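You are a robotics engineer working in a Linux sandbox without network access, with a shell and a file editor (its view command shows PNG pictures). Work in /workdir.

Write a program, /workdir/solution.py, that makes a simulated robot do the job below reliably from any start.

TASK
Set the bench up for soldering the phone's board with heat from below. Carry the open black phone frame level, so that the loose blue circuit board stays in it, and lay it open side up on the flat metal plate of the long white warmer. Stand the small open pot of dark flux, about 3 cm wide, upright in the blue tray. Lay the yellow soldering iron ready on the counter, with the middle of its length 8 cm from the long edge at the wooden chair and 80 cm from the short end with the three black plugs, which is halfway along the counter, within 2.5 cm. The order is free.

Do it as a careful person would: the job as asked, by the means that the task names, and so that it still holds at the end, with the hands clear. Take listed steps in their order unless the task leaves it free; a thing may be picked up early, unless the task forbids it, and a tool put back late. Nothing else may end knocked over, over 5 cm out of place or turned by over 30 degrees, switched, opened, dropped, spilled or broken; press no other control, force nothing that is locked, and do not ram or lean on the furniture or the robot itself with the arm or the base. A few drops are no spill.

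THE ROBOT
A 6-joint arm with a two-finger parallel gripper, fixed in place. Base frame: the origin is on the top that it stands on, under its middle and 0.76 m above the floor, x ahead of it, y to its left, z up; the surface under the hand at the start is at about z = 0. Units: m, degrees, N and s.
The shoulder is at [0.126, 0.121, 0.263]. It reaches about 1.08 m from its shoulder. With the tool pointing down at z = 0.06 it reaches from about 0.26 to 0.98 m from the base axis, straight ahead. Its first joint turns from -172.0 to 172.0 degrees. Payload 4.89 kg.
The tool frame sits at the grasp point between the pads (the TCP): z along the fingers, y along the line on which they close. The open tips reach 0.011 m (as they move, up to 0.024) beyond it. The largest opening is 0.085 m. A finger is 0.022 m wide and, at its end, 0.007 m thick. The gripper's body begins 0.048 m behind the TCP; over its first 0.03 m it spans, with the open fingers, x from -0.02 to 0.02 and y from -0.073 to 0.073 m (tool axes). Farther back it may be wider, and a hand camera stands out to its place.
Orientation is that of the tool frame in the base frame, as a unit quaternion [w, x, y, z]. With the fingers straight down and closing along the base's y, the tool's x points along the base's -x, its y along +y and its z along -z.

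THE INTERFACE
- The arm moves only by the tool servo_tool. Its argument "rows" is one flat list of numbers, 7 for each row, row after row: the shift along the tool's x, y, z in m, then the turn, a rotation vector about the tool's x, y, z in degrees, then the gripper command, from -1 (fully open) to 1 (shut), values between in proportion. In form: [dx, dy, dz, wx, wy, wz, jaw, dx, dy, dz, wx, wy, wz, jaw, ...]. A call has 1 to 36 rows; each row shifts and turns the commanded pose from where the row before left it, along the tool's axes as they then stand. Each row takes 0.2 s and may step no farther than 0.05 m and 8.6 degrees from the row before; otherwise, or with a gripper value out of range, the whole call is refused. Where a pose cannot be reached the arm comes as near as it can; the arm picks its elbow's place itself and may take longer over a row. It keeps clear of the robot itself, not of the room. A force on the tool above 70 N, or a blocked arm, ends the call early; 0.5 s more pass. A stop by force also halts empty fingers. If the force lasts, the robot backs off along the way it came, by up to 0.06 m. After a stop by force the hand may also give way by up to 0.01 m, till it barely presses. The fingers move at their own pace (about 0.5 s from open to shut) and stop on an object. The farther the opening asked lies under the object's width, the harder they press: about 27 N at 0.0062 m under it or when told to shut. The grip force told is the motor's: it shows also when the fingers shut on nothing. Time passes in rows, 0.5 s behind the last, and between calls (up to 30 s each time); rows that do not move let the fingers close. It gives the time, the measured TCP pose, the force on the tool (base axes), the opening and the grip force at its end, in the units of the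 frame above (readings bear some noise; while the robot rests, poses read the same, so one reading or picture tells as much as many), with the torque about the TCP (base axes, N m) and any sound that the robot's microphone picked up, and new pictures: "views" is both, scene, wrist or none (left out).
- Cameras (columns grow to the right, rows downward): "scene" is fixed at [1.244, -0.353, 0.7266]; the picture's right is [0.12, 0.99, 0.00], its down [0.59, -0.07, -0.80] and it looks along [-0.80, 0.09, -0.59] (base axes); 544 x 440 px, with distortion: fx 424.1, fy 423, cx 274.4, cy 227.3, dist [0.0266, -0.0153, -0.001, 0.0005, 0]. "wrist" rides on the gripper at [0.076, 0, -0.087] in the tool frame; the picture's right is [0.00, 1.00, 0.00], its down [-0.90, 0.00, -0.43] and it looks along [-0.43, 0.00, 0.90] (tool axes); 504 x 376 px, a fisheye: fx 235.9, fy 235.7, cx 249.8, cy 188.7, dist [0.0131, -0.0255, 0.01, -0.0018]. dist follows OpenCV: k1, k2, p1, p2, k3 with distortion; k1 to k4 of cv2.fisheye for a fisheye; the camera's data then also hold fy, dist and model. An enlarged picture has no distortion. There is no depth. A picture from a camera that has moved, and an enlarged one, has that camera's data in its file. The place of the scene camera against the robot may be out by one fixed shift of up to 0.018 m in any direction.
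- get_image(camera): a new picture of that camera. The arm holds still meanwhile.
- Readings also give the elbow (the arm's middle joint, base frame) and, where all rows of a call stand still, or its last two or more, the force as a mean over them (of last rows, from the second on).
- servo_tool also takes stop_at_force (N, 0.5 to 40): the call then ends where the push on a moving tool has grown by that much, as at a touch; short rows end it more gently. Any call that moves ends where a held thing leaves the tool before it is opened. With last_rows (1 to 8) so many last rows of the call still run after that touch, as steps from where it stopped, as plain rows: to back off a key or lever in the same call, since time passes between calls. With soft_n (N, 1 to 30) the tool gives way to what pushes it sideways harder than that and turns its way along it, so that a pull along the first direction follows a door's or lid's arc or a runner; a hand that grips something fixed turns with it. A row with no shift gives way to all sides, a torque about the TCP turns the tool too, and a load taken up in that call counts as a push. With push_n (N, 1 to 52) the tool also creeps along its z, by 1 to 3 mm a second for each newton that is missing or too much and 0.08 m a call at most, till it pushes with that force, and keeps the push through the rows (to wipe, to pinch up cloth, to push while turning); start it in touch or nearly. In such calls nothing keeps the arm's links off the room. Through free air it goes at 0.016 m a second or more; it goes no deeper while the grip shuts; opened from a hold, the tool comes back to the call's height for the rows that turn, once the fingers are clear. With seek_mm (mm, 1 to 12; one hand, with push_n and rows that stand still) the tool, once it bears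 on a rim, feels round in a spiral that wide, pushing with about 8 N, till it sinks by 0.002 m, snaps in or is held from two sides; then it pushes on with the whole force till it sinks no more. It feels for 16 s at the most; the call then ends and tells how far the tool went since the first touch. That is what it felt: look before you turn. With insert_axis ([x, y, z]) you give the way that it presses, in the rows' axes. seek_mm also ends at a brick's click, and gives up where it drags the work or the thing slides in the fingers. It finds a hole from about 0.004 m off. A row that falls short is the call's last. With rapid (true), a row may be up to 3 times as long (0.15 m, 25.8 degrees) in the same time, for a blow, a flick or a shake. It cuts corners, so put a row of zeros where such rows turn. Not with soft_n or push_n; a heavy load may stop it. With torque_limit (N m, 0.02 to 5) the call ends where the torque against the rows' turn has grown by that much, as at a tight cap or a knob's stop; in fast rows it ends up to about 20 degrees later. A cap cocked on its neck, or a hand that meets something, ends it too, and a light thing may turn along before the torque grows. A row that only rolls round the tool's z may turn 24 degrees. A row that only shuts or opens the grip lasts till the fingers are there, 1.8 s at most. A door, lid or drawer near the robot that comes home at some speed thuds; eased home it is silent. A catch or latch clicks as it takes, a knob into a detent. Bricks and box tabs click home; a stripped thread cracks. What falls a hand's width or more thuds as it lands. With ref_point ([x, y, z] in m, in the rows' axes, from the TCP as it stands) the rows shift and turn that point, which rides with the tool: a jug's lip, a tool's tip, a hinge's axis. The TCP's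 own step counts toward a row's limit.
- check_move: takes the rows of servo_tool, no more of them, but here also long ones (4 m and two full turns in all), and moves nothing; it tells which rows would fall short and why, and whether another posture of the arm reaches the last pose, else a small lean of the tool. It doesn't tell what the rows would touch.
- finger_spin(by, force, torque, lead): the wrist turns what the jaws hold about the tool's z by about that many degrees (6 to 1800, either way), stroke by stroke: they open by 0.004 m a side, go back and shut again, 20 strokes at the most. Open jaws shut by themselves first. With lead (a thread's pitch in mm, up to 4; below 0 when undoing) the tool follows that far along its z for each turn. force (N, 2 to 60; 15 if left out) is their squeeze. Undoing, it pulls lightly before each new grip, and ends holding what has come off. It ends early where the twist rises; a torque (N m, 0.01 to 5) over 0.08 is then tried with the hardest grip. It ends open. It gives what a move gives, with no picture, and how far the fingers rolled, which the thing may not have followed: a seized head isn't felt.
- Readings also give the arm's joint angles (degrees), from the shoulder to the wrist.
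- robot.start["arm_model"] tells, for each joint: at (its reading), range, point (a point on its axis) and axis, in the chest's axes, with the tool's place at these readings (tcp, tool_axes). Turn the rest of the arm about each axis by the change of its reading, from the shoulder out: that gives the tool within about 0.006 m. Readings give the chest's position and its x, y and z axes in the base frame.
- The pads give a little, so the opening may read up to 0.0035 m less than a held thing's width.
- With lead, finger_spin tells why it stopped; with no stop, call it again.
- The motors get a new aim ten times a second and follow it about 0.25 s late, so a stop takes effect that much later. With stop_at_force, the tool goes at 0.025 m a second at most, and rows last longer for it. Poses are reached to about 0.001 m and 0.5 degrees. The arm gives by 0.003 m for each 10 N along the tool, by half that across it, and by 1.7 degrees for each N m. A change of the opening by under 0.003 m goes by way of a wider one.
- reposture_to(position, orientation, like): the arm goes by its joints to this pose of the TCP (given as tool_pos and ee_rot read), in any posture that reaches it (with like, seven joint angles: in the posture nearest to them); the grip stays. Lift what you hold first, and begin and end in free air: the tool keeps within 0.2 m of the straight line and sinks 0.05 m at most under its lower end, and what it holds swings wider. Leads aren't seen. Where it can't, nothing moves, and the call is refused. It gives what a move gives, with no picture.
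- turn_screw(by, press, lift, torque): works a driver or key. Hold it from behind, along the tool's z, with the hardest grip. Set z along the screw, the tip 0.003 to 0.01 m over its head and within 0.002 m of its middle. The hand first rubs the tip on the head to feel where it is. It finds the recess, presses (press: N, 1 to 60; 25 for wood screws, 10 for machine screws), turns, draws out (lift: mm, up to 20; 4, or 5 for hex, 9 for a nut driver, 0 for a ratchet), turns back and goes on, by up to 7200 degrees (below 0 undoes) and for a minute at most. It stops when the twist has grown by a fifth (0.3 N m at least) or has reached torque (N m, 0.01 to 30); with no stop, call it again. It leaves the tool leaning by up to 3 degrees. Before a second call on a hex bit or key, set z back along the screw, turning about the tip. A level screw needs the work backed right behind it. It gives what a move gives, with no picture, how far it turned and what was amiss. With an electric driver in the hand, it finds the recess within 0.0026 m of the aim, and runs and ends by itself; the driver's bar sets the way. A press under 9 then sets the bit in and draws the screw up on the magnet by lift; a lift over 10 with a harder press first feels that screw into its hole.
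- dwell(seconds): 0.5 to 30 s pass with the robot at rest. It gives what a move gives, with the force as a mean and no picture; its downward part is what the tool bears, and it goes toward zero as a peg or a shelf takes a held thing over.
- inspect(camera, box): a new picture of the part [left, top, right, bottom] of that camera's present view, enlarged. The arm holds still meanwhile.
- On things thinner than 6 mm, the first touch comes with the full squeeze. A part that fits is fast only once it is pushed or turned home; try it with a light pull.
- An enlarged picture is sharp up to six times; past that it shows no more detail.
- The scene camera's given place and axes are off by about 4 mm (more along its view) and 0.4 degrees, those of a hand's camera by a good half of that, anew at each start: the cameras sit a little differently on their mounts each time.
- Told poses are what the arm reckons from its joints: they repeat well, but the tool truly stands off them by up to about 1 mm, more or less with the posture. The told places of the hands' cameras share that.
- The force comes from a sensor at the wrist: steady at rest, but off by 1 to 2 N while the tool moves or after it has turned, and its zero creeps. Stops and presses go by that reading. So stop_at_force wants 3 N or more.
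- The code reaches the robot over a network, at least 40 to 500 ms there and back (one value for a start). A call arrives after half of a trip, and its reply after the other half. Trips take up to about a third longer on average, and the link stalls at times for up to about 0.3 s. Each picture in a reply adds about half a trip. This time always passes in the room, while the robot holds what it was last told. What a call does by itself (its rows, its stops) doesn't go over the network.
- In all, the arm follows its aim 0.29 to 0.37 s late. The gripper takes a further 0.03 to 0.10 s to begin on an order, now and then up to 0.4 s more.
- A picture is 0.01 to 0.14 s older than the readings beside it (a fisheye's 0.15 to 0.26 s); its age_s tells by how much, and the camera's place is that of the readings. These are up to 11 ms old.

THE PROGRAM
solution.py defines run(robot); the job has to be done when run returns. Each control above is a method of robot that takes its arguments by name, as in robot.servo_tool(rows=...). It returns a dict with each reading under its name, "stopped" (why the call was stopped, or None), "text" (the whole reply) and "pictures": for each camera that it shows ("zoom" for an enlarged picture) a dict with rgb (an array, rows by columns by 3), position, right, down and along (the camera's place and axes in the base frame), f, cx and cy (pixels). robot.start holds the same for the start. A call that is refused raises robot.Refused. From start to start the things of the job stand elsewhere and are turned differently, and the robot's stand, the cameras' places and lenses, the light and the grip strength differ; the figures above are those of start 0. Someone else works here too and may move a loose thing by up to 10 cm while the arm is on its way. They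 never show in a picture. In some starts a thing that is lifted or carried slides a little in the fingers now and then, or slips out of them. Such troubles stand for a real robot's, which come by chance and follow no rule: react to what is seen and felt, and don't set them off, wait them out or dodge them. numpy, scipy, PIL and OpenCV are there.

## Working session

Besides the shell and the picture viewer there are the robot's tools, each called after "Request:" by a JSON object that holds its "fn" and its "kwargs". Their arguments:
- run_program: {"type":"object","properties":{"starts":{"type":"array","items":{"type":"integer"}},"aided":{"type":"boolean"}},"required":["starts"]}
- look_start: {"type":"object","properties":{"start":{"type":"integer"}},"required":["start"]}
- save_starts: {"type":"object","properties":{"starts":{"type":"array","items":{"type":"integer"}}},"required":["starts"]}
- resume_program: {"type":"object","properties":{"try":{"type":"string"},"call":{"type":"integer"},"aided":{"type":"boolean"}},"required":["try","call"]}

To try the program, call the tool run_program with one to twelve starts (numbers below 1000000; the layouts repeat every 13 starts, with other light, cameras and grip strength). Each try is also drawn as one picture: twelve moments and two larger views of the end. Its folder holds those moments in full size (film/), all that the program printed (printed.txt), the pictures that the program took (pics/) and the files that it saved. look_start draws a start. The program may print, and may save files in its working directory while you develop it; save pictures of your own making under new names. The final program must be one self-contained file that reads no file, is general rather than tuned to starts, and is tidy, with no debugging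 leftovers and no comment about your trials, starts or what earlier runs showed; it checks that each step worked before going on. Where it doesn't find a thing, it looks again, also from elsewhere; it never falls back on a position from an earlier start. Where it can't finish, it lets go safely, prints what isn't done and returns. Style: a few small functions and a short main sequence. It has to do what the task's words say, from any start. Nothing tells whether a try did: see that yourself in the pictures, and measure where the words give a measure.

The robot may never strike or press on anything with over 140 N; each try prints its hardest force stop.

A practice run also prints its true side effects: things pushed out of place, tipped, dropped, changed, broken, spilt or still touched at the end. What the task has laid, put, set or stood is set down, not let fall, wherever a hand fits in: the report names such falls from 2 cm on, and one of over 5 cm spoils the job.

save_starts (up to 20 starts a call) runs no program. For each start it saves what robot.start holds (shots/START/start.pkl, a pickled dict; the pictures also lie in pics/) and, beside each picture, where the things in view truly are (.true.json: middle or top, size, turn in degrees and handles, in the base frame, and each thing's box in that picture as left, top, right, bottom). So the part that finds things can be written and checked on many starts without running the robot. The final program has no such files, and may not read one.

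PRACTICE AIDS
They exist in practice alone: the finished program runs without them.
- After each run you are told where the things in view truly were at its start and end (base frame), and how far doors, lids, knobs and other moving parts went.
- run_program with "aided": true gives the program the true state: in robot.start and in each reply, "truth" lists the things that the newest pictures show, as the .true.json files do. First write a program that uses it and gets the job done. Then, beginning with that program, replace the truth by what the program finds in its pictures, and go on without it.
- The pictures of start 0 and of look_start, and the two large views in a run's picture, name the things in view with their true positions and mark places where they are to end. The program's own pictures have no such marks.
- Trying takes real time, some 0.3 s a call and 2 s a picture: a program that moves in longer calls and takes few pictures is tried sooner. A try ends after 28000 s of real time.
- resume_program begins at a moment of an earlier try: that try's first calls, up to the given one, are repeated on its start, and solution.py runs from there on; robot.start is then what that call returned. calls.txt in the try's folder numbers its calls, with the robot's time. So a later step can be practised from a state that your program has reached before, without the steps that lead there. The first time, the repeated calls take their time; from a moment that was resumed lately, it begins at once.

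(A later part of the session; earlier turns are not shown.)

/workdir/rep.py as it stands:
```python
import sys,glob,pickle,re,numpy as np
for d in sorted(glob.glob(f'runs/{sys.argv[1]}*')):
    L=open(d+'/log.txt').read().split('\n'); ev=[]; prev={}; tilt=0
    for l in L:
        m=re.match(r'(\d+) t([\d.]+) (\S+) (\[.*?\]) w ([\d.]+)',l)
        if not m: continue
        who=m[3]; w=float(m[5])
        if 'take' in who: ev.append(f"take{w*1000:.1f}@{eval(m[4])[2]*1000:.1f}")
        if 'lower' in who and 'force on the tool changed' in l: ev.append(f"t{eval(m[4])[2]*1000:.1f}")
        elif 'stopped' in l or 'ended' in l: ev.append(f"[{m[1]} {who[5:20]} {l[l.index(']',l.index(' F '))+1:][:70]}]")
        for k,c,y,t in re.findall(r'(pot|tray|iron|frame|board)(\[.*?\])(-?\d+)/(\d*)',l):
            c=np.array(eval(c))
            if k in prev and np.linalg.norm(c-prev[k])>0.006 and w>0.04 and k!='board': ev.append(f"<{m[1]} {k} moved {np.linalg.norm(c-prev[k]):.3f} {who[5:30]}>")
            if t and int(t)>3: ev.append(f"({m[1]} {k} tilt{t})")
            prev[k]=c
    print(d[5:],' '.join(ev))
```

Request:
{"fn": "run_program", "kwargs": {"starts": [20,21,22,23,24,25]}}

```text
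start 20: the simulator could not run this start; take another

start 21: the program ran to its end; ended at 246 s after 144 calls; force stops 0; side effects: none; picture: runs/022_start21/film.png
truly, at the start (base frame, m): phone frame middle [0.368, -0.488, 0.003], turned 43.0 degrees; warming plate top [0.683, 0.064, 0.066], turned 45.0 degrees; small flux pot middle [0.298, -0.647, 0.024], turned -133.0 degrees; blue parts tray top [0.699, -0.162, 0.003], turned -139.0 degrees; yellow soldering iron middle [0.365, -0.366, 0.011], turned -104.0 degrees; repair counter top [0.304, -0.488, 0.0], turned 45.0 degrees; bath start key middle [0.427, 0.058, 0.072], slid to -0.0 (shut 0.0, open 0.002); bath lid middle [0.488, 0.149, 0.103], turned to -0.0 degrees (shut 0.0, open 100.0); warmer key middle [0.612, -0.043, 0.056], slid to -0.0 (shut 0.0, open 0.002); battery charger middle [0.439, -0.036, 0.012], turned 45.0 degrees; ultrasonic bath middle [0.465, 0.133, 0.049], turned 45.0 degrees; white wipes box middle [0.516, -0.089, 0.009], turned 23.0 degrees; screen warmer middle [0.66, 0.04, 0.033], turned 45.0 degrees; striped tape roll middle [0.455, -0.132, 0.009], turned 45.0 degrees; steel pry rod middle [0.564, -0.132, 0.003], turned 27.0 degrees; white wall charger middle [0.5, -0.179, 0.011], turned 30.0 degrees
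truly, at the end (base frame, m): phone frame middle [0.682, 0.064, 0.069], turned 45.0 degrees; small flux pot middle [0.698, -0.162, 0.028], turned -78.0 degrees; blue parts tray top [0.699, -0.162, 0.003], turned -139.0 degrees; yellow soldering iron middle [0.416, -0.461, 0.011], turned -110.0 degrees; repair counter top [0.304, -0.488, 0.0], turned 45.0 degrees; tiny port board middle [0.313, -0.474, 0.001], turned 45.0 degrees; burnt flux crumb middle [0.311, -0.431, 0.001], turned 60.0 degrees; teal phone middle [0.593, -0.373, 0.004], turned 35.0 degrees; burnt brown sponge middle [0.24, -0.439, 0.01]; black speaker module middle [0.245, -0.483, 0.002], turned 58.0 degrees; brass wool middle [0.21, -0.409, 0.025], turned 47.0 degrees; green charging board middle [0.22, -0.484, 0.001], turned 77.0 degrees; metal shield plate middle [0.512, -0.264, 0.005], turned 7.0 degrees; silver precision screwdriver middle [0.29, -0.304, 0.005], turned 63.0 degrees; glass screen guard middle [0.497, -0.256, 0.001], turned -16.0 degrees; grey iron stand middle [0.198, -0.401, 0.039], turned 47.0 degrees
truly, parts that move: bath start key slides from 0 (shut) to 2 (open) mm: -0 at the start, -0 to -0 on the way, -0 at the end; bath lid turns from 0 (shut) to 100 (open) degrees: -0 at the start, -0 to -0 on the way, -0 at the end; warmer key slides from 0 (shut) to 2 (open) mm: -0 at the start, -0 to -0 on the way, -0 at the end; phone side key slides from 0 (shut) to 1 (open) mm: -0 at the start, -0 to -0 on the way, -0 at the end
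All done.

start 22: the program ran to its end; ended at 251 s after 168 calls; force stops 0; side effects: none; picture: runs/022_start22/film.png
truly, at the start (base frame, m): phone frame middle [0.438, -0.417, 0.003], turned 43.0 degrees; warming plate top [0.754, 0.134, 0.066], turned 45.0 degrees; small flux pot middle [0.375, -0.542, 0.024], turned -86.0 degrees; blue parts tray top [0.733, -0.166, 0.003], turned 143.0 degrees; yellow soldering iron middle [0.435, -0.295, 0.011], turned -104.0 degrees; repair counter top [0.375, -0.417, 0.0], turned 45.0 degrees; blue circuit board middle [0.424, -0.423, 0.004], turned 41.0 degrees; silver precision screwdriver middle [0.361, -0.234, 0.005], turned 63.0 degrees; burnt brown sponge middle [0.31, -0.368, 0.01]; brass wool middle [0.281, -0.339, 0.025], turned 47.0 degrees; metal shield plate middle [0.582, -0.193, 0.005], turned 7.0 degrees; teal phone middle [0.664, -0.302, 0.004], turned 35.0 degrees; black speaker module middle [0.316, -0.412, 0.002], turned 58.0 degrees; grey iron stand middle [0.269, -0.331, 0.039], turned 47.0 degrees; black back cover middle [0.564, -0.18, 0.003], turned 7.0 degrees; glass screen guard middle [0.568, -0.186, 0.001], turned -16.0 degrees
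truly, at the end (base frame, m): phone frame middle [0.752, 0.135, 0.069], turned 46.0 degrees; warming plate top [0.754, 0.134, 0.066], turned 45.0 degrees; small flux pot middle [0.733, -0.167, 0.028], turned -85.0 degrees; blue parts tray top [0.733, -0.166, 0.003], turned 143.0 degrees; yellow soldering iron middle [0.49, -0.387, 0.011], turned -110.0 degrees; repair counter top [0.375, -0.417, 0.0], turned 45.0 degrees; tiny port board middle [0.384, -0.403, 0.001], turned 45.0 degrees; burnt flux crumb middle [0.382, -0.36, 0.001], turned 60.0 degrees; teal phone middle [0.664, -0.302, 0.004], turned 35.0 degrees; burnt brown sponge middle [0.31, -0.368, 0.01]; black speaker module middle [0.316, -0.412, 0.002], turned 58.0 degrees; brass wool middle [0.281, -0.339, 0.025], turned 47.0 degrees; metal shield plate middle [0.582, -0.193, 0.005], turned 7.0 degrees; green charging board middle [0.29, -0.414, 0.001], turned 77.0 degrees; silver precision screwdriver middle [0.361, -0.234, 0.005], turned 63.0 degrees; glass screen guard middle [0.568, -0.186, 0.001], turned -16.0 degrees
truly, parts that move: warmer key slides from 0 (shut) to 2 (open) mm: -0 at the start, -0 to -0 on the way, -0 at the end; phone side key slides from 0 (shut) to 1 (open) mm: -0 at the start, -0 to -0 on the way, -0 at the end; iron switch turns from -12 (shut) to 12 (open) degrees: -12 at the start, -12 to -12 on the way, -12 at the end; light switch turns from -12 (shut) to 12 (open) degrees: 12 at the start, 12 to 12 on the way, 12 at the end; bath start key slides from 0 (shut) to 2 (open) mm: -0 at the start, -0 to -0 on the way, -0 at the end; bath lid turns from 0 (shut) to 100 (open) degrees: -0 at the start, -0 to -0 on the way, -0 at the end
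Trouble with the phone frame on the warmer's plate: it slipped out of the fingers.
All done.

start 23: the program ran to its end; ended at 249 s after 144 calls; force stops 0; side effects: none; picture: runs/022_start23/film.png
truly, at the start (base frame, m): phone frame middle [0.368, -0.417, 0.003], turned 43.0 degrees; warming plate top [0.683, 0.134, 0.066], turned 45.0 degrees; small flux pot middle [0.273, -0.566, 0.024], turned 172.0 degrees; blue parts tray top [0.769, -0.019, 0.003], turned 24.0 degrees; yellow soldering iron middle [0.365, -0.295, 0.011], turned -104.0 degrees; repair counter top [0.304, -0.417, 0.0], turned 45.0 degrees; brass wool middle [0.21, -0.339, 0.025], turned 47.0 degrees; burnt brown sponge middle [0.24, -0.368, 0.01]; blue circuit board middle [0.353, -0.423, 0.004], turned 41.0 degrees; grey iron stand middle [0.198, -0.331, 0.039], turned 47.0 degrees; black speaker module middle [0.245, -0.412, 0.002], turned 58.0 degrees; green charging board middle [0.22, -0.414, 0.001], turned 77.0 degrees; silver precision screwdriver middle [0.29, -0.234, 0.005], turned 63.0 degrees; black antenna cover middle [0.165, -0.393, 0.002], turned 18.0 degrees; yellow cord middle [0.241, -0.58, 0.007]; teal backing sheet middle [0.078, -0.314, 0.02], its own corners [[0.084, -0.384, 0.019], [0.133, -0.357, 0.019], [0.071, -0.245, 0.019], [0.022, -0.272, 0.019]], 100% lying open
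truly, at the end (base frame, m): phone frame middle [0.681, 0.134, 0.069], turned 45.0 degrees; warming plate top [0.683, 0.134, 0.066], turned 45.0 degrees; small flux pot middle [0.769, -0.019, 0.028], turned 171.0 degrees; blue parts tray top [0.769, -0.019, 0.003], turned 24.0 degrees; yellow soldering iron middle [0.414, -0.39, 0.011], turned -110.0 degrees; repair counter top [0.304, -0.417, 0.0], turned 45.0 degrees; tiny port board middle [0.313, -0.403, 0.001], turned 45.0 degrees; burnt flux crumb middle [0.311, -0.36, 0.001], turned 60.0 degrees; teal phone middle [0.593, -0.302, 0.004], turned 35.0 degrees; burnt brown sponge middle [0.24, -0.368, 0.01]; black speaker module middle [0.245, -0.412, 0.002], turned 58.0 degrees; brass wool middle [0.21, -0.339, 0.025], turned 47.0 degrees; green charging board middle [0.22, -0.414, 0.001], turned 77.0 degrees; metal shield plate middle [0.512, -0.193, 0.005], turned 7.0 degrees; silver precision screwdriver middle [0.29, -0.234, 0.005], turned 63.0 degrees; glass screen guard middle [0.497, -0.186, 0.001], turned -16.0 degrees
truly, parts that move: iron switch turns from -12 (shut) to 12 (open) degrees: -12 at the start, -12 to -12 on the way, -12 at the end; warmer key slides from 0 (shut) to 2 (open) mm: -0 at the start, -0 to -0 on the way, -0 at the end; phone side key slides from 0 (shut) to 1 (open) mm: -0 at the start, -0 to -0 on the way, -0 at the end; bath start key slides from 0 (shut) to 2 (open) mm: -0 at the start, -0 to -0 on the way, -0 at the end; bath lid turns from 0 (shut) to 100 (open) degrees: -0 at the start, -0 to -0 on the way, -0 at the end
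All done.

start 24: the program ran to its end; ended at 257 s after 144 calls; force stops 0; side effects: none; picture: runs/022_start24/film.png
truly, at the start (base frame, m): phone frame middle [0.368, -0.488, 0.003], turned 43.0 degrees; warming plate top [0.683, 0.064, 0.066], turned 45.0 degrees; small flux pot middle [0.309, -0.629, 0.024], turned 114.0 degrees; blue parts tray top [0.742, -0.129, 0.003], turned 20.0 degrees; yellow soldering iron middle [0.365, -0.366, 0.011], turned -104.0 degrees; repair counter top [0.304, -0.488, 0.0], turned 45.0 degrees; metal shield plate middle [0.512, -0.264, 0.005], turned 7.0 degrees; white wall charger middle [0.5, -0.179, 0.011], turned 30.0 degrees; black back cover middle [0.493, -0.251, 0.003], turned 7.0 degrees; glass screen guard middle [0.497, -0.256, 0.001], turned -16.0 degrees; striped tape roll middle [0.455, -0.132, 0.009], turned 45.0 degrees; steel pry rod middle [0.564, -0.132, 0.003], turned 27.0 degrees; warmer key middle [0.612, -0.043, 0.056], slid to -0.0 (shut 0.0, open 0.002); teal phone middle [0.593, -0.373, 0.004], turned 35.0 degrees; white wipes box middle [0.516, -0.089, 0.009], turned 23.0 degrees; battery charger middle [0.439, -0.036, 0.012], turned 45.0 degrees
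truly, at the end (base frame, m): phone frame middle [0.681, 0.063, 0.069], turned 46.0 degrees; warming plate top [0.683, 0.064, 0.066], turned 45.0 degrees; small flux pot middle [0.743, -0.129, 0.028], turned 103.0 degrees; blue parts tray top [0.742, -0.129, 0.003], turned 20.0 degrees; yellow soldering iron middle [0.417, -0.459, 0.011], turned -111.0 degrees; repair counter top [0.304, -0.488, 0.0], turned 45.0 degrees; tiny port board middle [0.313, -0.474, 0.001], turned 45.0 degrees; burnt flux crumb middle [0.311, -0.431, 0.001], turned 60.0 degrees; teal phone middle [0.593, -0.373, 0.004], turned 35.0 degrees; burnt brown sponge middle [0.24, -0.439, 0.01]; black speaker module middle [0.245, -0.483, 0.002], turned 58.0 degrees; brass wool middle [0.21, -0.409, 0.025], turned 47.0 degrees; green charging board middle [0.22, -0.484, 0.001], turned 77.0 degrees; metal shield plate middle [0.512, -0.264, 0.005], turned 7.0 degrees; silver precision screwdriver middle [0.29, -0.304, 0.005], turned 63.0 degrees; glass screen guard middle [0.497, -0.256, 0.001], turned -16.0 degrees
truly, parts that move: warmer key slides from 0 (shut) to 2 (open) mm: -0 at the start, -0 to -0 on the way, -0 at the end; bath lid turns from 0 (shut) to 100 (open) degrees: -0 at the start, -0 to -0 on the way, -0 at the end; phone side key slides from 0 (shut) to 1 (open) mm: -0 at the start, -0 to -0 on the way, -0 at the end; bath start key slides from 0 (shut) to 2 (open) mm: -0 at the start, -0 to -0 on the way, -0 at the end
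All done.

start 25: the program ran to its end; ended at 215 s after 144 calls; force stops 0; side effects: none; picture: runs/022_start25/film.png
truly, at the start (base frame, m): phone frame middle [0.368, -0.417, 0.003], turned 43.0 degrees; warming plate top [0.683, 0.134, 0.066], turned 45.0 degrees; small flux pot middle [0.203, -0.508, 0.024], turned -155.0 degrees; blue parts tray top [0.762, -0.046, 0.003], turned 147.0 degrees; yellow soldering iron middle [0.365, -0.295, 0.011], turned -104.0 degrees; repair counter top [0.304, -0.417, 0.0], turned 45.0 degrees; black back cover middle [0.493, -0.18, 0.003], turned 7.0 degrees; silver precision screwdriver middle [0.29, -0.234, 0.005], turned 63.0 degrees; metal shield plate middle [0.512, -0.193, 0.005], turned 7.0 degrees; glass screen guard middle [0.497, -0.186, 0.001], turned -16.0 degrees; white wall charger middle [0.5, -0.109, 0.011], turned 30.0 degrees; striped tape roll middle [0.455, -0.062, 0.009], turned 45.0 degrees; brass wool middle [0.21, -0.339, 0.025], turned 47.0 degrees; tiny port board middle [0.313, -0.403, 0.001], turned 45.0 degrees; blue circuit board middle [0.353, -0.423, 0.004], turned 41.0 degrees; grey iron stand middle [0.198, -0.331, 0.039], turned 47.0 degrees
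truly, at the end (base frame, m): phone frame middle [0.681, 0.133, 0.069], turned 45.0 degrees; warming plate top [0.683, 0.134, 0.066], turned 45.0 degrees; small flux pot middle [0.763, -0.047, 0.028], turned 175.0 degrees; blue parts tray top [0.762, -0.046, 0.003], turned 147.0 degrees; yellow soldering iron middle [0.417, -0.389, 0.011], turned -110.0 degrees; repair counter top [0.304, -0.417, 0.0], turned 45.0 degrees; tiny port board middle [0.313, -0.403, 0.001], turned 45.0 degrees; burnt flux crumb middle [0.311, -0.36, 0.001], turned 60.0 degrees; teal phone middle [0.593, -0.302, 0.004], turned 35.0 degrees; burnt brown sponge middle [0.24, -0.368, 0.01]; black speaker module middle [0.245, -0.412, 0.002], turned 58.0 degrees; brass wool middle [0.21, -0.339, 0.025], turned 47.0 degrees; green charging board middle [0.22, -0.414, 0.001], turned 77.0 degrees; metal shield plate middle [0.512, -0.193, 0.005], turned 7.0 degrees; silver precision screwdriver middle [0.29, -0.234, 0.005], turned 63.0 degrees; glass screen guard middle [0.497, -0.186, 0.001], turned -16.0 degrees
truly, parts that move: warmer key slides from 0 (shut) to 2 (open) mm: -0 at the start, -0 to -0 on the way, -0 at the end; phone side key slides from 0 (shut) to 1 (open) mm: -0 at the start, -0 to -0 on the way, -0 at the end; iron switch turns from -12 (shut) to 12 (open) degrees: -12 at the start, -12 to -12 on the way, -12 at the end; bath lid turns from 0 (shut) to 100 (open) degrees: -0 at the start, -0 to -0 on the way, -0 at the end; bath start key slides from 0 (shut) to 2 (open) mm: -0 at the start, -0 to -0 on the way, -0 at the end; top steel drawer slides from 0 (shut) to 465 (open) mm: 0 at the start, 0 to 0 on the way, 0 at the end
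All done.
```

```bash
cd /workdir && python rep.py 022
```

```text
022_start21 take21.5@25.9 t25.9 t26.4 take8.0@26.6 t92.6 take30.5@38.0 t39.6 take21.5@26.1 t25.9
022_start22 take21.6@25.9 t26.1 t27.5 take7.5@27.8 t27.6 take8.1@28.0 t94.3 take30.4@37.0 t41.4 take21.6@25.4 t25.8
022_start23 take21.5@26.9 t26.8 t27.1 take8.1@27.3 t93.6 take30.0@36.8 t41.0 take21.1@26.1 t26.6
022_start24 take21.6@25.3 t25.6 t26.5 take8.0@26.7 t92.9 take30.4@37.8 t41.3 take21.6@26.2 t26.3
022_start25 take21.7@25.7 t25.9 t26.6 take7.7@26.9 t92.9 take30.4@37.4 t41.2 take21.7@25.7 t25.6
```

```bash
cd /workdir && wc -l main.py && cat main.py
```

```text
655 main.py
"""Sets the bench up: phone frame onto the warmer's plate, flux pot into the blue tray, soldering iron to its mark.

Everything is found in pictures of the wrist camera. The tool always points down; its yaw is the way that camera leans.
"""
from collections import namedtuple

import cv2
import numpy as np
from scipy.ndimage import map_coordinates
from scipy.optimize import minimize
from scipy.spatial.transform import Rotation

FRAME_SIZE, FRAME_TOP, FRAME_FLOOR, FRAME_WALL = (0.156, 0.086), 0.006, 0.0025, 0.038
TRAY_SIZE, TRAY_TOP, TRAY_FLOOR = (0.160, 0.100), 0.012, 0.003
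PANEL_SIZE, PANEL_TOP = (0.056, 0.092), 0.055
PLATE_TOP, PLATE_FROM_PANEL = 0.066, 0.1225
POT_TOP, POT_GRIP = 0.047, 0.037
IRON_LENGTH, IRON_AXIS, IRON_GRIP, COLLAR_TO_MIDDLE = 0.269, 0.011, 0.026, 0.0305
MARK_FROM_END, MARK_FROM_EDGE = 0.80, 0.08

OPEN, FINGERTIP, CAMERA_BACK, CAMERA_UP = 0.085, 0.024, 0.076, 0.087
NEAR, FAR = 0.23, 0.44  # heights of the camera above what it looks at
CLEAR = 0.15  # height at which the empty hand passes over the things on the bench

Pose = namedtuple("Pose", "xy turn score", defaults=[0.0])
NOTHING = Pose(None, 0, -np.inf)


class Mishap(Exception):
    """A step did not go as planned."""


# Geometry

def unit(degrees):
    return np.array([np.cos(np.radians(degrees)), np.sin(np.radians(degrees))])


def axes(degrees):
    return np.array([unit(degrees), unit(degrees + 90)])


def heading(vector):
    return np.degrees(np.arctan2(vector[1], vector[0]))


def wrap(angle, period=360):
    return (angle + period / 2) % period - period / 2


def distance(a, b):
    return np.linalg.norm(a - b)


def ramp(value, low, high):
    return np.clip((value - low) / (high - low), 0, 1)


def grid(xs, ys):
    return np.stack(np.meshgrid(xs, ys), -1)


def box(size, grow=0.0, at=(0, 0)):
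    return lambda p: (np.abs(p - at) <= np.array(size) / 2 + grow).all(-1)


def border(size, inner, outer):
    return lambda p: box(size, outer)(p) & ~box(size, inner)(p)


def ring(inner, outer):
    return lambda p: np.abs(np.linalg.norm(p, axis=-1) - (inner + outer) / 2) <= (outer - inner) / 2


def foot(edge, xy):
    """The point of the counter's edge nearest to xy."""
    return xy - ((xy - edge.xy) @ unit(edge.turn)) * unit(edge.turn)


# Seeing

def in_camera(picture, points):
    local = (points - picture["position"]) @ np.array([picture["right"], picture["down"], picture["along"]]).T
    return np.moveaxis(local, -1, 0)


def project(picture, points):
    x, y, depth = in_camera(picture, points)
    if picture.get("model") == "fisheye":
        radius = np.maximum(np.hypot(x, y), 1e-9)
        angle = np.arctan2(radius, depth)
        scale = angle * (1 + sum(k * angle ** (2 * i + 2) for i, k in enumerate(picture["dist"]))) / radius
    else:
        scale = 1 / np.maximum(depth, 1e-6)
    return np.stack([picture["cx"] + picture["f"] * scale * x,
                     picture["cy"] + picture.get("fy", picture["f"]) * scale * y], -1)


def balanced(rgb):
    """The colours as shares of the counter's white."""
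    colours = np.asarray(rgb, np.float32).reshape(-1, 3)[::7]
    low, high = np.percentile(colours.min(1), [75, 95])
    white = np.median(colours[(colours.min(1) >= low) & (colours.min(1) <= high)], axis=0)
    return np.asarray(rgb, np.float32) / np.maximum(white, 1)


class View:
    """The level plane at height z round a picture's aim, seen from straight above, as colour layers from 0 to 1."""

    def __init__(self, picture, z, step):
        count = round(picture["reach"] / step)
        span = step * np.arange(-count, count + 1)
        self.step, self.xy = step, picture["aim"] + grid(span, span)
        points = np.dstack([self.xy, np.full(self.xy.shape[:2], z)])
        pixels = project(picture, points).astype(np.float32)
        blur = max(0.5, 0.4 * picture["f"] * step / (picture["position"][2] - z))
        image = cv2.GaussianBlur(balanced(picture["rgb"]), (0, 0), blur)
        x, y, depth = in_camera(picture, points)
        clear_of_fingers = y < 0.14 * depth + 0.7 * np.maximum(np.abs(x) - 0.55 * depth, 0)
        self.seen = clear_of_fingers & ((pixels >= 0) & (pixels <= np.array(image.shape[1::-1]) - 1)).all(-1)

        rgb = cv2.remap(image, pixels, None, cv2.INTER_LINEAR, borderMode=cv2.BORDER_REPLICATE) + 1e-3
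        red, green, blue = np.moveaxis(rgb, -1, 0)
        self.light, pale = rgb.max(-1), rgb.min(-1)
        self.white = ramp(pale, 0.4, 0.6)
        self.blue = ramp(red / blue, 0.88, 0.75) * ramp(green / blue, 0.96, 0.9) * ramp(blue, 0.15, 0.25)
        self.vivid_blue = self.blue * ramp(self.light - pale, 0.15, 0.25)
        self.dark = ramp(self.light, 0.55, 0.3)
        self.yellow = ramp((green - blue) / red, 0.3, 0.5) * ramp(red, 0.4, 0.55) * ramp(green / red, 1.0, 0.9)
        self.counter = ramp(red, 0.5, 0.85) * ramp(blue / red, 1.08, 1.03)
        self.clutter = np.maximum(ramp(self.light, 0.35, 0.22), ramp(pale / self.light, 0.75, 0.6))

    def sample(self, layer, xy):
        cells = (xy - self.xy[0, 0]) / self.step
        return map_coordinates(layer, [cells[..., 1], cells[..., 0]], output=float, order=1, mode="nearest")

    def mean(self, layer, pose, xs, ys):
        """The layer's mean over the spans xs and ys along the pose's axes."""
        return self.sample(layer, pose.xy + grid(np.linspace(*xs, 25), np.linspace(*ys, 25)) @ axes(pose.turn)).mean()

    def match(self, parts, radius, turns):
        """The pose with the best weighted sum of means; a part is (weight, layer, region in the thing's axes)."""
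        span = self.step * np.arange(-round(radius / self.step), round(radius / self.step) + 1)
        parts = [(weight, np.where(self.seen, layer, 0.3).astype(np.float32), region) for weight, layer, region in parts]
        best = NOTHING
        for turn in turns:
            local, total = grid(span, span) @ axes(turn).T, 0
            for weight, layer, region in parts:
                kernel = region(local).astype(np.float32)
                total += weight * cv2.filter2D(layer, -1, kernel / kernel.sum(), borderType=cv2.BORDER_REPLICATE)
            peak = np.unravel_index(np.argmax(total), total.shape)
            if total[peak] > best.score:
                best = Pose(self.xy[peak], turn, float(total[peak]))
        return best

    def fit(self, layer, pose, size):
        """Refines a pose by laying a rectangle of about that size on the outline of the layer."""
        layer = cv2.GaussianBlur(layer, (0, 0), 0.0007 / self.step)
        normals = np.repeat([[1, 0], [0, 1], [-1, 0], [0, -1]], 30, axis=0)
        outline = (normals + np.tile(np.linspace(-0.8, 0.8, 30), 4)[:, None] * normals[:, ::-1]) * size / 2

        def changed(change):
            return Pose(pose.xy + 0.001 * change[:2], pose.turn + change[2], pose.score)

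        def misfit(change):
            xy, turn, _ = changed(change)
            inner, outer = (self.sample(layer, xy + (outline * (1 + 0.01 * change[3]) + gap * normals) @ axes(turn))
                            for gap in (-0.001, 0.001))
            return np.mean(outer - inner) + 0.001 * change[3] ** 2

        simplex = np.vstack([np.zeros(4), np.eye(4)])
        return changed(minimize(misfit, simplex[0], method="Nelder-Mead", options={"initial_simplex": simplex}).x)


def find_frame(picture, z):
    """A dark rim, with a light floor and something blue inside it."""
    view = View(picture, z, 0.002)
    pose = view.match([(1, view.dark, border(FRAME_SIZE, -0.006, 0)), (-1, view.dark, border(FRAME_SIZE, 0.002, 0.01)),
                       (0.5, view.white, border(FRAME_SIZE, -0.022, -0.01)), (0.5, view.blue, box(FRAME_SIZE, -0.02))],
                      0.11, range(0, 180, 2))
    view = View(picture, z, 0.0006)
    return view.fit(ramp(view.light, 0.7, 0.25), pose, FRAME_SIZE)


def find_panel(picture, z):
    """The warmer's blue panel with its black display; turn points to the plate, which adjoins it."""
    view = View(picture, z, 0.002)
    pose = view.match([(0.5, view.blue, border(PANEL_SIZE, -0.007, -0.001)),
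                       (0.5, ramp(view.light, 0.3, 0.15), box((0.034, 0.018), at=(0, 0.016))),
                       (-1, 1 - view.white, border(PANEL_SIZE, 0.002, 0.006))], 0.065, range(0, 360, 4))
    view = View(picture, z, 0.0006)
    return view.fit(1 - view.white, pose, PANEL_SIZE)


def find_tray(picture, z):
    """A blue rectangle of the tray's size with a shaded rim, which a blue cloth lacks."""
    view = View(picture, z, 0.002)
    shade = ramp(cv2.morphologyEx(view.light, cv2.MORPH_BLACKHAT, np.ones((9, 9))), 0.03, 0.12) * view.blue
    return view.match([(0.6, view.vivid_blue, box(TRAY_SIZE, -0.008)), (0.6, shade, border(TRAY_SIZE, -0.008, 0)),
                       (-0.5, view.blue, border(TRAY_SIZE, 0.005, 0.02))], 0.125, range(0, 180, 3))


def find_pot(picture, z):
    """The mouth of the upright pot: a black disc inside a lighter rim."""
    view = View(picture, z, 0.0008)
    black = ramp(view.light, 0.33, 0.18)
    return view.match([(0.8, black, ring(0.006, 0.0105)), (0.2, view.dark, ring(0, 0.006)),
                       (-1.5, black, ring(0.013, 0.016)), (-0.3, view.dark, ring(0.017, 0.023))], 0.024, [0])


def find_iron(picture, z):
    """The middle of the iron's length and the heading of its tip, from the yellow handle, which is thicker in front."""
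    view = View(picture, z, 0.001)
    solid = cv2.morphologyEx(((view.yellow > 0.5) & view.seen).astype(np.uint8), cv2.MORPH_CLOSE, np.ones((3, 3)))
    solid = cv2.morphologyEx(solid, cv2.MORPH_OPEN, cv2.getStructuringElement(cv2.MORPH_ELLIPSE, (11, 11)))
    count, labels = cv2.connectedComponents(solid)
    best = NOTHING
    for label in range(1, count):
        points = view.xy[labels == label]
        centre = points.mean(0)
        turn = heading(np.linalg.svd(points - centre, full_matrices=False)[2][0])
        along, across = axes(turn) @ (points - centre).T
        if np.sum(along > along.max() - 0.035) < np.sum(along < along.min() + 0.035):
            turn, along = wrap(turn + 180), -along
        score = 1 - abs(np.ptp(along) - 0.14) / 0.1 - abs(np.ptp(across) - 0.022) / 0.03
        if score > best.score:
            best = Pose(centre + (along.max() - COLLAR_TO_MIDDLE) * unit(turn), turn, score)
    return best


def find_edge(picture):
    """The longest straight border of the counter on the side away from the robot; turn points inward."""
    view = View(picture, 0, picture["reach"] / 175)
    slope = np.dstack(np.gradient(cv2.GaussianBlur(np.maximum(view.counter, view.vivid_blue), (0, 0), 1.2))[::-1])
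    steep = view.seen & (np.linalg.norm(slope, axis=-1) > 0.08)
    points, slope = view.xy[steep], slope[steep]
    best = NOTHING
    for turn in np.arange(0, 360, 0.25):
        offset, rise = -points @ unit(turn), slope @ unit(turn)
        facing = (rise > 0.95 * np.linalg.norm(slope, axis=-1)) & (offset > 0.3)
        votes = np.bincount((2 * offset[facing] / view.step).astype(int), rise[facing] ** 2, 7)
        votes = np.convolve(votes, np.hanning(7), "same") / 35
        if votes.max() > max(best.score, 0.36):
            best = Pose(-(votes.argmax() + 0.5) * view.step / 2 * unit(turn), turn, votes.max())
    return best


def find_corner(picture, edge, outward):
    """Where the counter ends, going outward along its edge; None if the picture doesn't show that."""
    view = View(picture, 0, 0.001)
    start, steps = foot(edge, picture["aim"]), np.arange(-picture["reach"], picture["reach"], 0.001)
    strip = start + grid(steps, np.arange(0.015, 0.1, 0.002)) @ np.array([outward, unit(edge.turn)])
    seen = view.sample(view.seen.astype(float), strip).mean(0) > 0.9
    bare = np.flatnonzero(seen & (view.sample(view.counter, strip).mean(0) > 0.7))
    if len(bare) and seen[bare[-1]:].sum() > 50:
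        beyond = strip[:, bare[-1]:bare[-1] + 50]
        if view.sample(view.vivid_blue, beyond).mean() < 0.1:
            return start + steps[bare[-1]] * outward
    return None


Thing = namedtuple("Thing", "name find z sure")
PANEL = Thing("warmer", find_panel, PANEL_TOP, 0.7)
FRAME = Thing("phone frame", find_frame, FRAME_TOP, 1.0)
TRAY = Thing("blue tray", find_tray, TRAY_TOP, 0.78)
POT = Thing("flux pot", find_pot, POT_TOP, 0.7)
IRON = Thing("soldering iron", find_iron, IRON_AXIS, 0.7)


# Moving

class Arm:
    def __init__(self, robot):
        self.robot, self.opening, self.camera_error = robot, OPEN, np.zeros(2)
        self.held, self.trail = 0.0, []
        self.read(robot.start)
        self.target = (self.position[:2], self.position[2], self.yaw)

    def read(self, reply):
        self.position, self.width = np.array(reply["tool_pos"], float), reply["width"]
        self.rotation = Rotation.from_quat(np.roll(reply["ee_rot"], -1))
        self.yaw = self.easy(heading(self.rotation.apply([-1, 0, 0])))

    def send(self, rows, **options):
        """Runs rows with the present opening and tells whether the call was stopped."""
        jaw = 1 - 2 * self.opening / OPEN
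        reply = self.robot.servo_tool(rows=[float(value) for row in rows for value in (*row, jaw)], **options)
        self.read(reply)
        if self.width < 0.5 * self.held:
            self.held = 0.0
            raise Mishap("it slipped out of the fingers")
        return bool(reply["stopped"])

    def move(self, xy=None, z=None, yaw=None, speed=0.2, feel=None, slack=0.012):
        """Goes in a straight line. With feel (N) it stops at a touch, and tells whether there was one."""
        xy, z, yaw = (old if new is None else new for old, new in zip(self.target, (xy, z, yaw)))
        shift, swing, rotation = np.append(xy, z) - self.position, yaw - self.yaw, self.rotation
        count = int(np.ceil(max(1, np.linalg.norm(shift) / (0.2 * speed), abs(swing) / (4 if self.held else 8))))
        rows = []
        for left in range(count - 1, -1, -1):
            after = Rotation.from_euler("yz", [180, yaw - swing * left / count], degrees=True)
            rows.append([*rotation.inv().apply(shift / count), *(rotation.inv() * after).as_rotvec(degrees=True)])
            rotation = after
        options = {"stop_at_force": feel} if feel else {}
        try:
            stopped = any(self.send(rows[i:i + 36], **options) for i in range(0, count, 36))
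        finally:
            self.target = (self.position[:2], self.position[2], self.yaw)
        if stopped and feel:
            return True
        miss = distance(self.position, np.append(xy, z))
        if stopped or miss > slack:
            raise Mishap("the arm did not get through")
        if miss < 0.012:
            self.target = (xy, z, yaw)
        return False

    def easy(self, yaw, period=360):
        """The equivalent yaw that twists the wrist least from straight ahead of the shoulder."""
        bearing = heading(self.position) - 15
        return bearing + wrap(yaw - bearing, period)

    def grip(self, opening):
        self.opening = opening
< truncated lines 327-335 >
...  raise Mishap("the fingers met something on the way down")

    def lower(self, z, leeway, speed=0.01):
        """Lowers the hand until it is borne, which has to be at z or at most leeway above."""
        xy = self.target[0]
        self.move(xy, min(self.position[2], z + 0.01), speed=0.025, feel=3)
        for _ in range(2):
            if not self.move(xy, z - 0.005, speed=speed, feel=3):
                break
            if self.position[2] < z + leeway:
                return
        raise Mishap("the hand was not borne at the expected height")

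    def take(self, least, most):
        """Shuts the fingers on something whose width has to be in this range."""
        opening = self.opening
        self.grip(0)
        if not least < self.width < most:
            self.grip(opening)
            raise Mishap("the fingers did not get hold of it")
        self.held, self.trail = self.width, [self.target]

    def carry(self, xy=None, z=None, yaw=None, speed=0.1):
        self.move(xy, z, yaw, speed)
        self.trail.append(self.target)

    def release(self, room=0.02):
        """Opens by so much and draws the hand straight up."""
        opening, self.held = self.held + room, 0.0
        self.grip(min(max(opening, self.opening), OPEN))
        if self.position[2] < CLEAR:
            self.move(z=self.position[2] + 0.03, speed=0.04)
            self.move(z=max(self.position[2], CLEAR))

    def let_go(self):
        """Takes what is still held back along its way, sets it down where it came from and clears the hand."""
        for _ in range(3):
            try:
                if self.held:
                    for waypoint in self.trail[:0:-1]:
                        self.move(*waypoint, speed=0.08)
                    self.move(z=self.trail[0][1] - 0.005, speed=0.01, feel=3)
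                self.release(0.007)
                return
            except Mishap:
                self.trail = self.trail[:1]

    def snap(self, xy, z, reach, enlarge=True):
        """A wrist picture of what lies within reach of a place, with the camera's position corrected."""
        picture = self.robot.get_image(camera="wrist")["pictures"]["wrist"]
        if enlarge:
            pixels = project(picture, np.array([[*(xy + reach * unit(turn)), z] for turn in range(0, 360, 15)]))
            size = np.array(picture["rgb"].shape[1::-1])
            part = [*np.clip(pixels.min(0), 0, size - 40), *np.clip(pixels.max(0), 40, size - 1)]
            picture = self.robot.inspect(camera="wrist", box=[int(value) for value in part])["pictures"]["zoom"]
        position = np.array(picture["position"]) - np.append(self.camera_error @ axes(self.yaw), 0)
        return dict(picture, position=position, aim=xy, reach=reach)

    def look(self, xy, z, yaw, height):
        """A picture of a place from that height above it, or from as near as the arm gets."""
        stand = xy + (CAMERA_BACK - 0.14 * height) * unit(yaw)
        stand *= np.clip(np.linalg.norm(stand), 0.3, 0.87) / np.linalg.norm(stand)
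        if not self.held:
            self.opening = OPEN
        self.move(stand, z + height - CAMERA_UP, yaw, 0.1 if self.held else 0.22, slack=np.inf)
        return self.snap(xy, z, 0.55 * height)


# Finding the way round the bench

class Bench:
    def __init__(self, arm):
        self.arm, self.picture, self.mark = arm, None, None
        self.edge = self.first_edge()
        self.yaw = wrap(self.edge.turn + 180)
        pictures = self.survey(0.13, (-0.42, -0.14, 0.16, 0.46))
        self.last_seen = {thing: next(iter(self.likely(thing, pictures)), None) for thing in (PANEL, FRAME, TRAY, POT, IRON)}
        self.calibrate()

    def look(self, xy, z, height):
        self.picture = self.arm.look(xy, z, self.yaw, height)
        return self.picture

    def first_edge(self):
        """The counter's long edge, seen from high up."""
        self.arm.move(z=0.48)
        bearing = heading(self.arm.position)
        for swing in (None, 0, -45, 45):
            if swing is not None:
                self.arm.move(0.55 * unit(bearing + swing), yaw=bearing + swing)
            edge = find_edge(self.arm.snap(self.arm.position[:2], 0, 0.7, enlarge=False))
            if edge.xy is not None:
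                return edge
        raise Mishap("the counter's edge was not found")

    def survey(self, inward, stations):
        """Pictures of a strip of the counter, that far in from its edge."""
        places = [foot(self.edge, np.zeros(2)) + np.array([inward, along]) @ axes(self.edge.turn) for along in stations]
        if distance(places[0], self.arm.position[:2]) > distance(places[-1], self.arm.position[:2]):
            places.reverse()
        self.arm.move(z=max(self.arm.position[2], FAR - CAMERA_UP))
        return [self.look(place, 0, FAR) for place in places]

    def likely(self, thing, pictures):
        """The places in these pictures that may be the thing, best first."""
        poses = sorted((thing.find(picture, thing.z) for picture in pictures), key=lambda pose: -pose.score)
        return [pose.xy for pose in poses if pose.score > 0.6 * thing.sure and self.workable(pose.xy)]

    def guesses(self, thing):
        """Places worth a close look: where the thing was, round there, then all over the counter."""
        if self.last_seen[thing] is not None:
            yield self.last_seen[thing]
            yield from self.likely(thing, [self.look(self.last_seen[thing], 0, FAR)])
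        for inward, stations in ((0.08, (-0.52, -0.28, 0, 0.3, 0.58)), (0.26, (-0.35, -0.12, 0.15, 0.42))):
            yield from self.likely(thing, self.survey(inward, stations))

    def workable(self, xy):
        """Whether a place is in the front strip of the counter, where the hand can come low without meeting tall things."""
        return xy is not None and box((0.4, 1.44), at=(0.17, 0))(axes(self.edge.turn) @ (xy - foot(self.edge, np.zeros(2))))

    def locate(self, thing):
        """The thing's pose, from a close picture that has it in the middle."""
        for xy in self.guesses(thing):
            for _ in range(3):
                if not self.workable(xy):
                    break
                pose = thing.find(self.look(xy, thing.z, NEAR), thing.z)
                if pose.score > thing.sure and distance(pose.xy, xy) < 0.015:
                    self.last_seen[thing] = pose.xy
                    return pose
                xy = pose.xy if pose.score > 0.7 * thing.sure and distance(pose.xy, xy) >= 0.015 else None
        raise Mishap(f"the {thing.name} was not found")

    def calibrate(self):
        """Measures how far the camera sits off its told place, by looking at the warmer from opposite sides."""
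        for _ in range(3):
            side = self.arm.easy(self.yaw + 90)
            xy = self.locate(PANEL).xy
            one, other = (find_panel(self.arm.look(xy, PANEL_TOP, yaw, NEAR), PANEL_TOP) for yaw in (side, side - 180))
            if min(one.score, other.score) > PANEL.sure and distance(one.xy, other.xy) < 0.025:
                self.arm.camera_error += axes(side) @ (one.xy - other.xy) / 2
                return
        raise Mishap("the camera could not be calibrated")

    def iron_mark(self):
        """The iron's place, measured from the corner at the warmer's end of the counter, where the plugs are."""
        outward = unit(self.edge.turn + 90) * np.sign(unit(self.edge.turn + 90) @ self.last_seen[PANEL])
        for beyond in (0.3, 0.4, 0.2, 0.55):
            aim = foot(self.edge, self.last_seen[PANEL]) + beyond * outward + 0.06 * unit(self.edge.turn)
            corner = find_corner(self.look(aim, 0, FAR), self.edge, outward)
            if corner is None:
                continue
            middle = corner - MARK_FROM_END * outward
            edge = find_edge(self.look(middle + 0.06 * unit(self.edge.turn), 0, FAR))
            if edge.xy is not None and distance(foot(edge, middle), middle) < 0.03:
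                return foot(edge, middle) + MARK_FROM_EDGE * unit(edge.turn)
        raise Mishap("the counter's corner was not found")


# The jobs: each looks first, and returns True if its thing is in place; otherwise it moves the thing there

def lay_iron(arm, iron, place):
    """Takes the iron by the handle and moves it low and slowly, so that the cord follows quietly."""
    yaw = arm.easy(iron.turn, 180)
    arm.reach(iron.xy - 0.02 * unit(iron.turn), IRON_GRIP, yaw, 0.045)
    arm.take(0.014, 0.027)
    arm.carry(z=IRON_GRIP + 0.03, speed=0.05)
    arm.carry(place.xy - 0.02 * unit(place.turn), yaw=yaw + wrap(place.turn - iron.turn), speed=0.06)
    arm.lower(IRON_GRIP, 0.008)
    arm.release()


def gap(iron, frame):
    """The distance between the iron's axis and the frame's outline."""
    points = iron.xy + np.linspace(-0.5, 0.5, 100)[:, None] * IRON_LENGTH * unit(iron.turn)
    outside = np.abs((points - frame.xy) @ axes(frame.turn).T) - np.array(FRAME_SIZE) / 2
    return np.linalg.norm(np.maximum(outside, 0), axis=1).min()


def free_frame(bench):
    """Swings the iron aside about its tail if it lies on the frame; returns the frame's pose, freshly seen."""
    for _ in range(3):
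        iron, frame = bench.locate(IRON), bench.locate(FRAME)
        if gap(iron, frame) > 0.01:
            return frame
        tail = iron.xy - IRON_LENGTH / 2 * unit(iron.turn)
        turns = iron.turn + np.array(sorted(range(-90, 91, 2), key=abs))
        places = [Pose(tail + IRON_LENGTH / 2 * unit(turn), turn) for turn in turns]
        place = max(places, key=lambda place: min(gap(place, frame), 0.02))
        lay_iron(bench.arm, bench.locate(IRON), place)
        bench.last_seen[IRON] = place.xy
    raise Mishap("the iron still lies on the frame")


def pinch_place(view, frame):
    """A place on a long wall, in the frame's axes, that is near the middle and has room for a finger on both sides."""
    def cost(place):
        along, across = place
        xs = (along - 0.014, along + 0.014)
        inner, outer = (view.mean(view.clutter, frame, xs, across + np.sign(across) * np.array(ys))
                        for ys in ((-0.017, -0.007), (0.008, 0.018)))
        return inner + outer + 2 * abs(along)

    return min(grid(np.arange(-0.05, 0.051, 0.002), [-FRAME_WALL, FRAME_WALL]).reshape(-1, 2), key=cost)


def frame_job(bench):
    arm, panel = bench.arm, bench.locate(PANEL)
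    plate = Pose(panel.xy + PLATE_FROM_PANEL * unit(panel.turn), panel.turn)
    base = PLATE_TOP
    frame = find_frame(bench.look(plate.xy, base + FRAME_TOP, NEAR), base + FRAME_TOP)
    if frame.score < FRAME.sure:
        frame, base = free_frame(bench), 0.0
    view = View(bench.picture, base + FRAME_FLOOR, 0.0006)
    if view.mean(view.blue, frame, (-0.07, 0.07), (-0.035, 0.035)) < 0.1:
        raise Mishap("the board is not in the frame")
    twist = wrap(plate.turn - frame.turn, 180)
    if base and distance(frame.xy, plate.xy) < 0.008 and abs(twist) < 6:
        bench.last_seen[FRAME] = frame.xy
        return True

    pinch = pinch_place(view, frame)
    start, end = frame.xy + pinch @ axes(frame.turn), plate.xy + pinch @ axes(frame.turn + twist)
    yaw = arm.easy(frame.turn + twist / 2, 180) - twist / 2
    arm.reach(start, base + FINGERTIP + 0.012, yaw, 0.018)
    arm.lower(base + FINGERTIP + FRAME_FLOOR, 0.0019, speed=0.005)
    arm.grip(0.012)
    arm.take(0.004, 0.0105)
    low, high = arm.position[2] + 0.033, PLATE_TOP + FINGERTIP + 0.025
    arm.carry(z=arm.position[2] + 0.008, speed=0.01)
    arm.carry(z=min(low, high), speed=0.04)
    if distance(start, end) > 0.28:
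        arm.carry(end + 0.28 * unit(heading(start - end)), yaw=yaw + twist)
    arm.carry(z=high, speed=0.06)
    arm.carry(end, yaw=yaw + twist)
    arm.lower(PLATE_TOP + FINGERTIP + FRAME_FLOOR, 0.006)
    arm.release(0.007)
    return False


def tray_ahead(bench, tray, side):
    """Carries the pot up to the tray and looks sideways whether that still stands there; returns its pose."""
    for _ in range(3):
        bench.arm.carry(tray.xy + 0.12 * side - 0.02 * unit(bench.edge.turn), yaw=bench.yaw, speed=0.15)
        seen = find_tray(bench.arm.snap(tray.xy, TRAY_TOP, 0.2, enlarge=False), TRAY_TOP)
        if seen.score > TRAY.sure and distance(seen.xy, tray.xy) < 0.02:
            return tray
        height = bench.arm.target[1]
        bench.arm.carry(z=CLEAR)
        tray = bench.locate(TRAY)
        bench.arm.carry(tray.xy + 0.12 * side)
        bench.arm.carry(z=height)
    raise Mishap("the tray does not stay in place")


def pot_job(bench):
    arm = bench.arm
    tray, pot = bench.locate(TRAY), bench.locate(POT)
    if box(TRAY_SIZE, -0.02)(axes(tray.turn) @ (pot.xy - tray.xy)):
        return True

    view = View(bench.picture, 0.015, 0.001)
    yaw = min(bench.yaw + np.array([0, -30, 30, -60, 60, 90]),
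              key=lambda yaw: round(10 * sum(view.mean(view.clutter, Pose(pot.xy, yaw), (-0.015, 0.015), ys)
                                             for ys in ((-0.06, -0.024), (0.024, 0.06)))))
    arm.reach(pot.xy, POT_GRIP, yaw, 0.055)
    arm.take(0.024, 0.036)
    arm.carry(z=POT_GRIP + 0.03, speed=0.05)
    along = unit(bench.edge.turn + 90)
    side = along * np.copysign(1, (pot.xy - tray.xy) @ along)
    arm.carry(foot(bench.edge, pot.xy) + 0.08 * unit(bench.edge.turn), yaw=bench.yaw)
    tray = tray_ahead(bench, tray, side)
    arm.carry(tray.xy)
    arm.lower(POT_GRIP + TRAY_FLOOR, 0.009)
    arm.release()
    bench.last_seen[POT] = tray.xy
    return False


def iron_job(bench):
    if bench.mark is None:
        bench.mark = bench.iron_mark()
    iron = bench.locate(IRON)
    if distance(iron.xy, bench.mark) < 0.012:
        return True
    if bench.last_seen[FRAME] is not None and distance(bench.last_seen[FRAME], bench.mark) < 0.15:
        raise Mishap("the frame is in the way")

    # The tip slants toward the edge, so that the tail keeps the cord's bend on the counter.
    turn = min((bench.yaw - 65, bench.yaw + 65), key=lambda turn: abs(wrap(turn - iron.turn)))
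    lay_iron(bench.arm, iron, Pose(bench.mark, turn))
    bench.last_seen[IRON] = bench.mark
    return False


JOBS = {"the phone frame on the warmer's plate": frame_job,
        "the flux pot in the blue tray": pot_job,
        "the soldering iron at its mark": iron_job}


def complete(name, bench):
    """Works at a job until a look confirms it."""
    for _ in range(5):
        try:
            if JOBS[name](bench):
                return True
        except Mishap as mishap:
            print(f"Trouble with {name}: {mishap}.")
            bench.arm.let_go()
    return False


def run(robot):
    arm, undone = Arm(robot), list(JOBS)
    try:
        bench = Bench(arm)
        for _ in range(2):
            undone = [name for name in JOBS if not complete(name, bench)]
        arm.move(z=0.3)
    except (Mishap, robot.Refused) as trouble:
        print(f"Stopping: {trouble}.")
        arm.let_go()
    print("Not done: " + "; ".join(undone) + "." if undone else "All done.")
```

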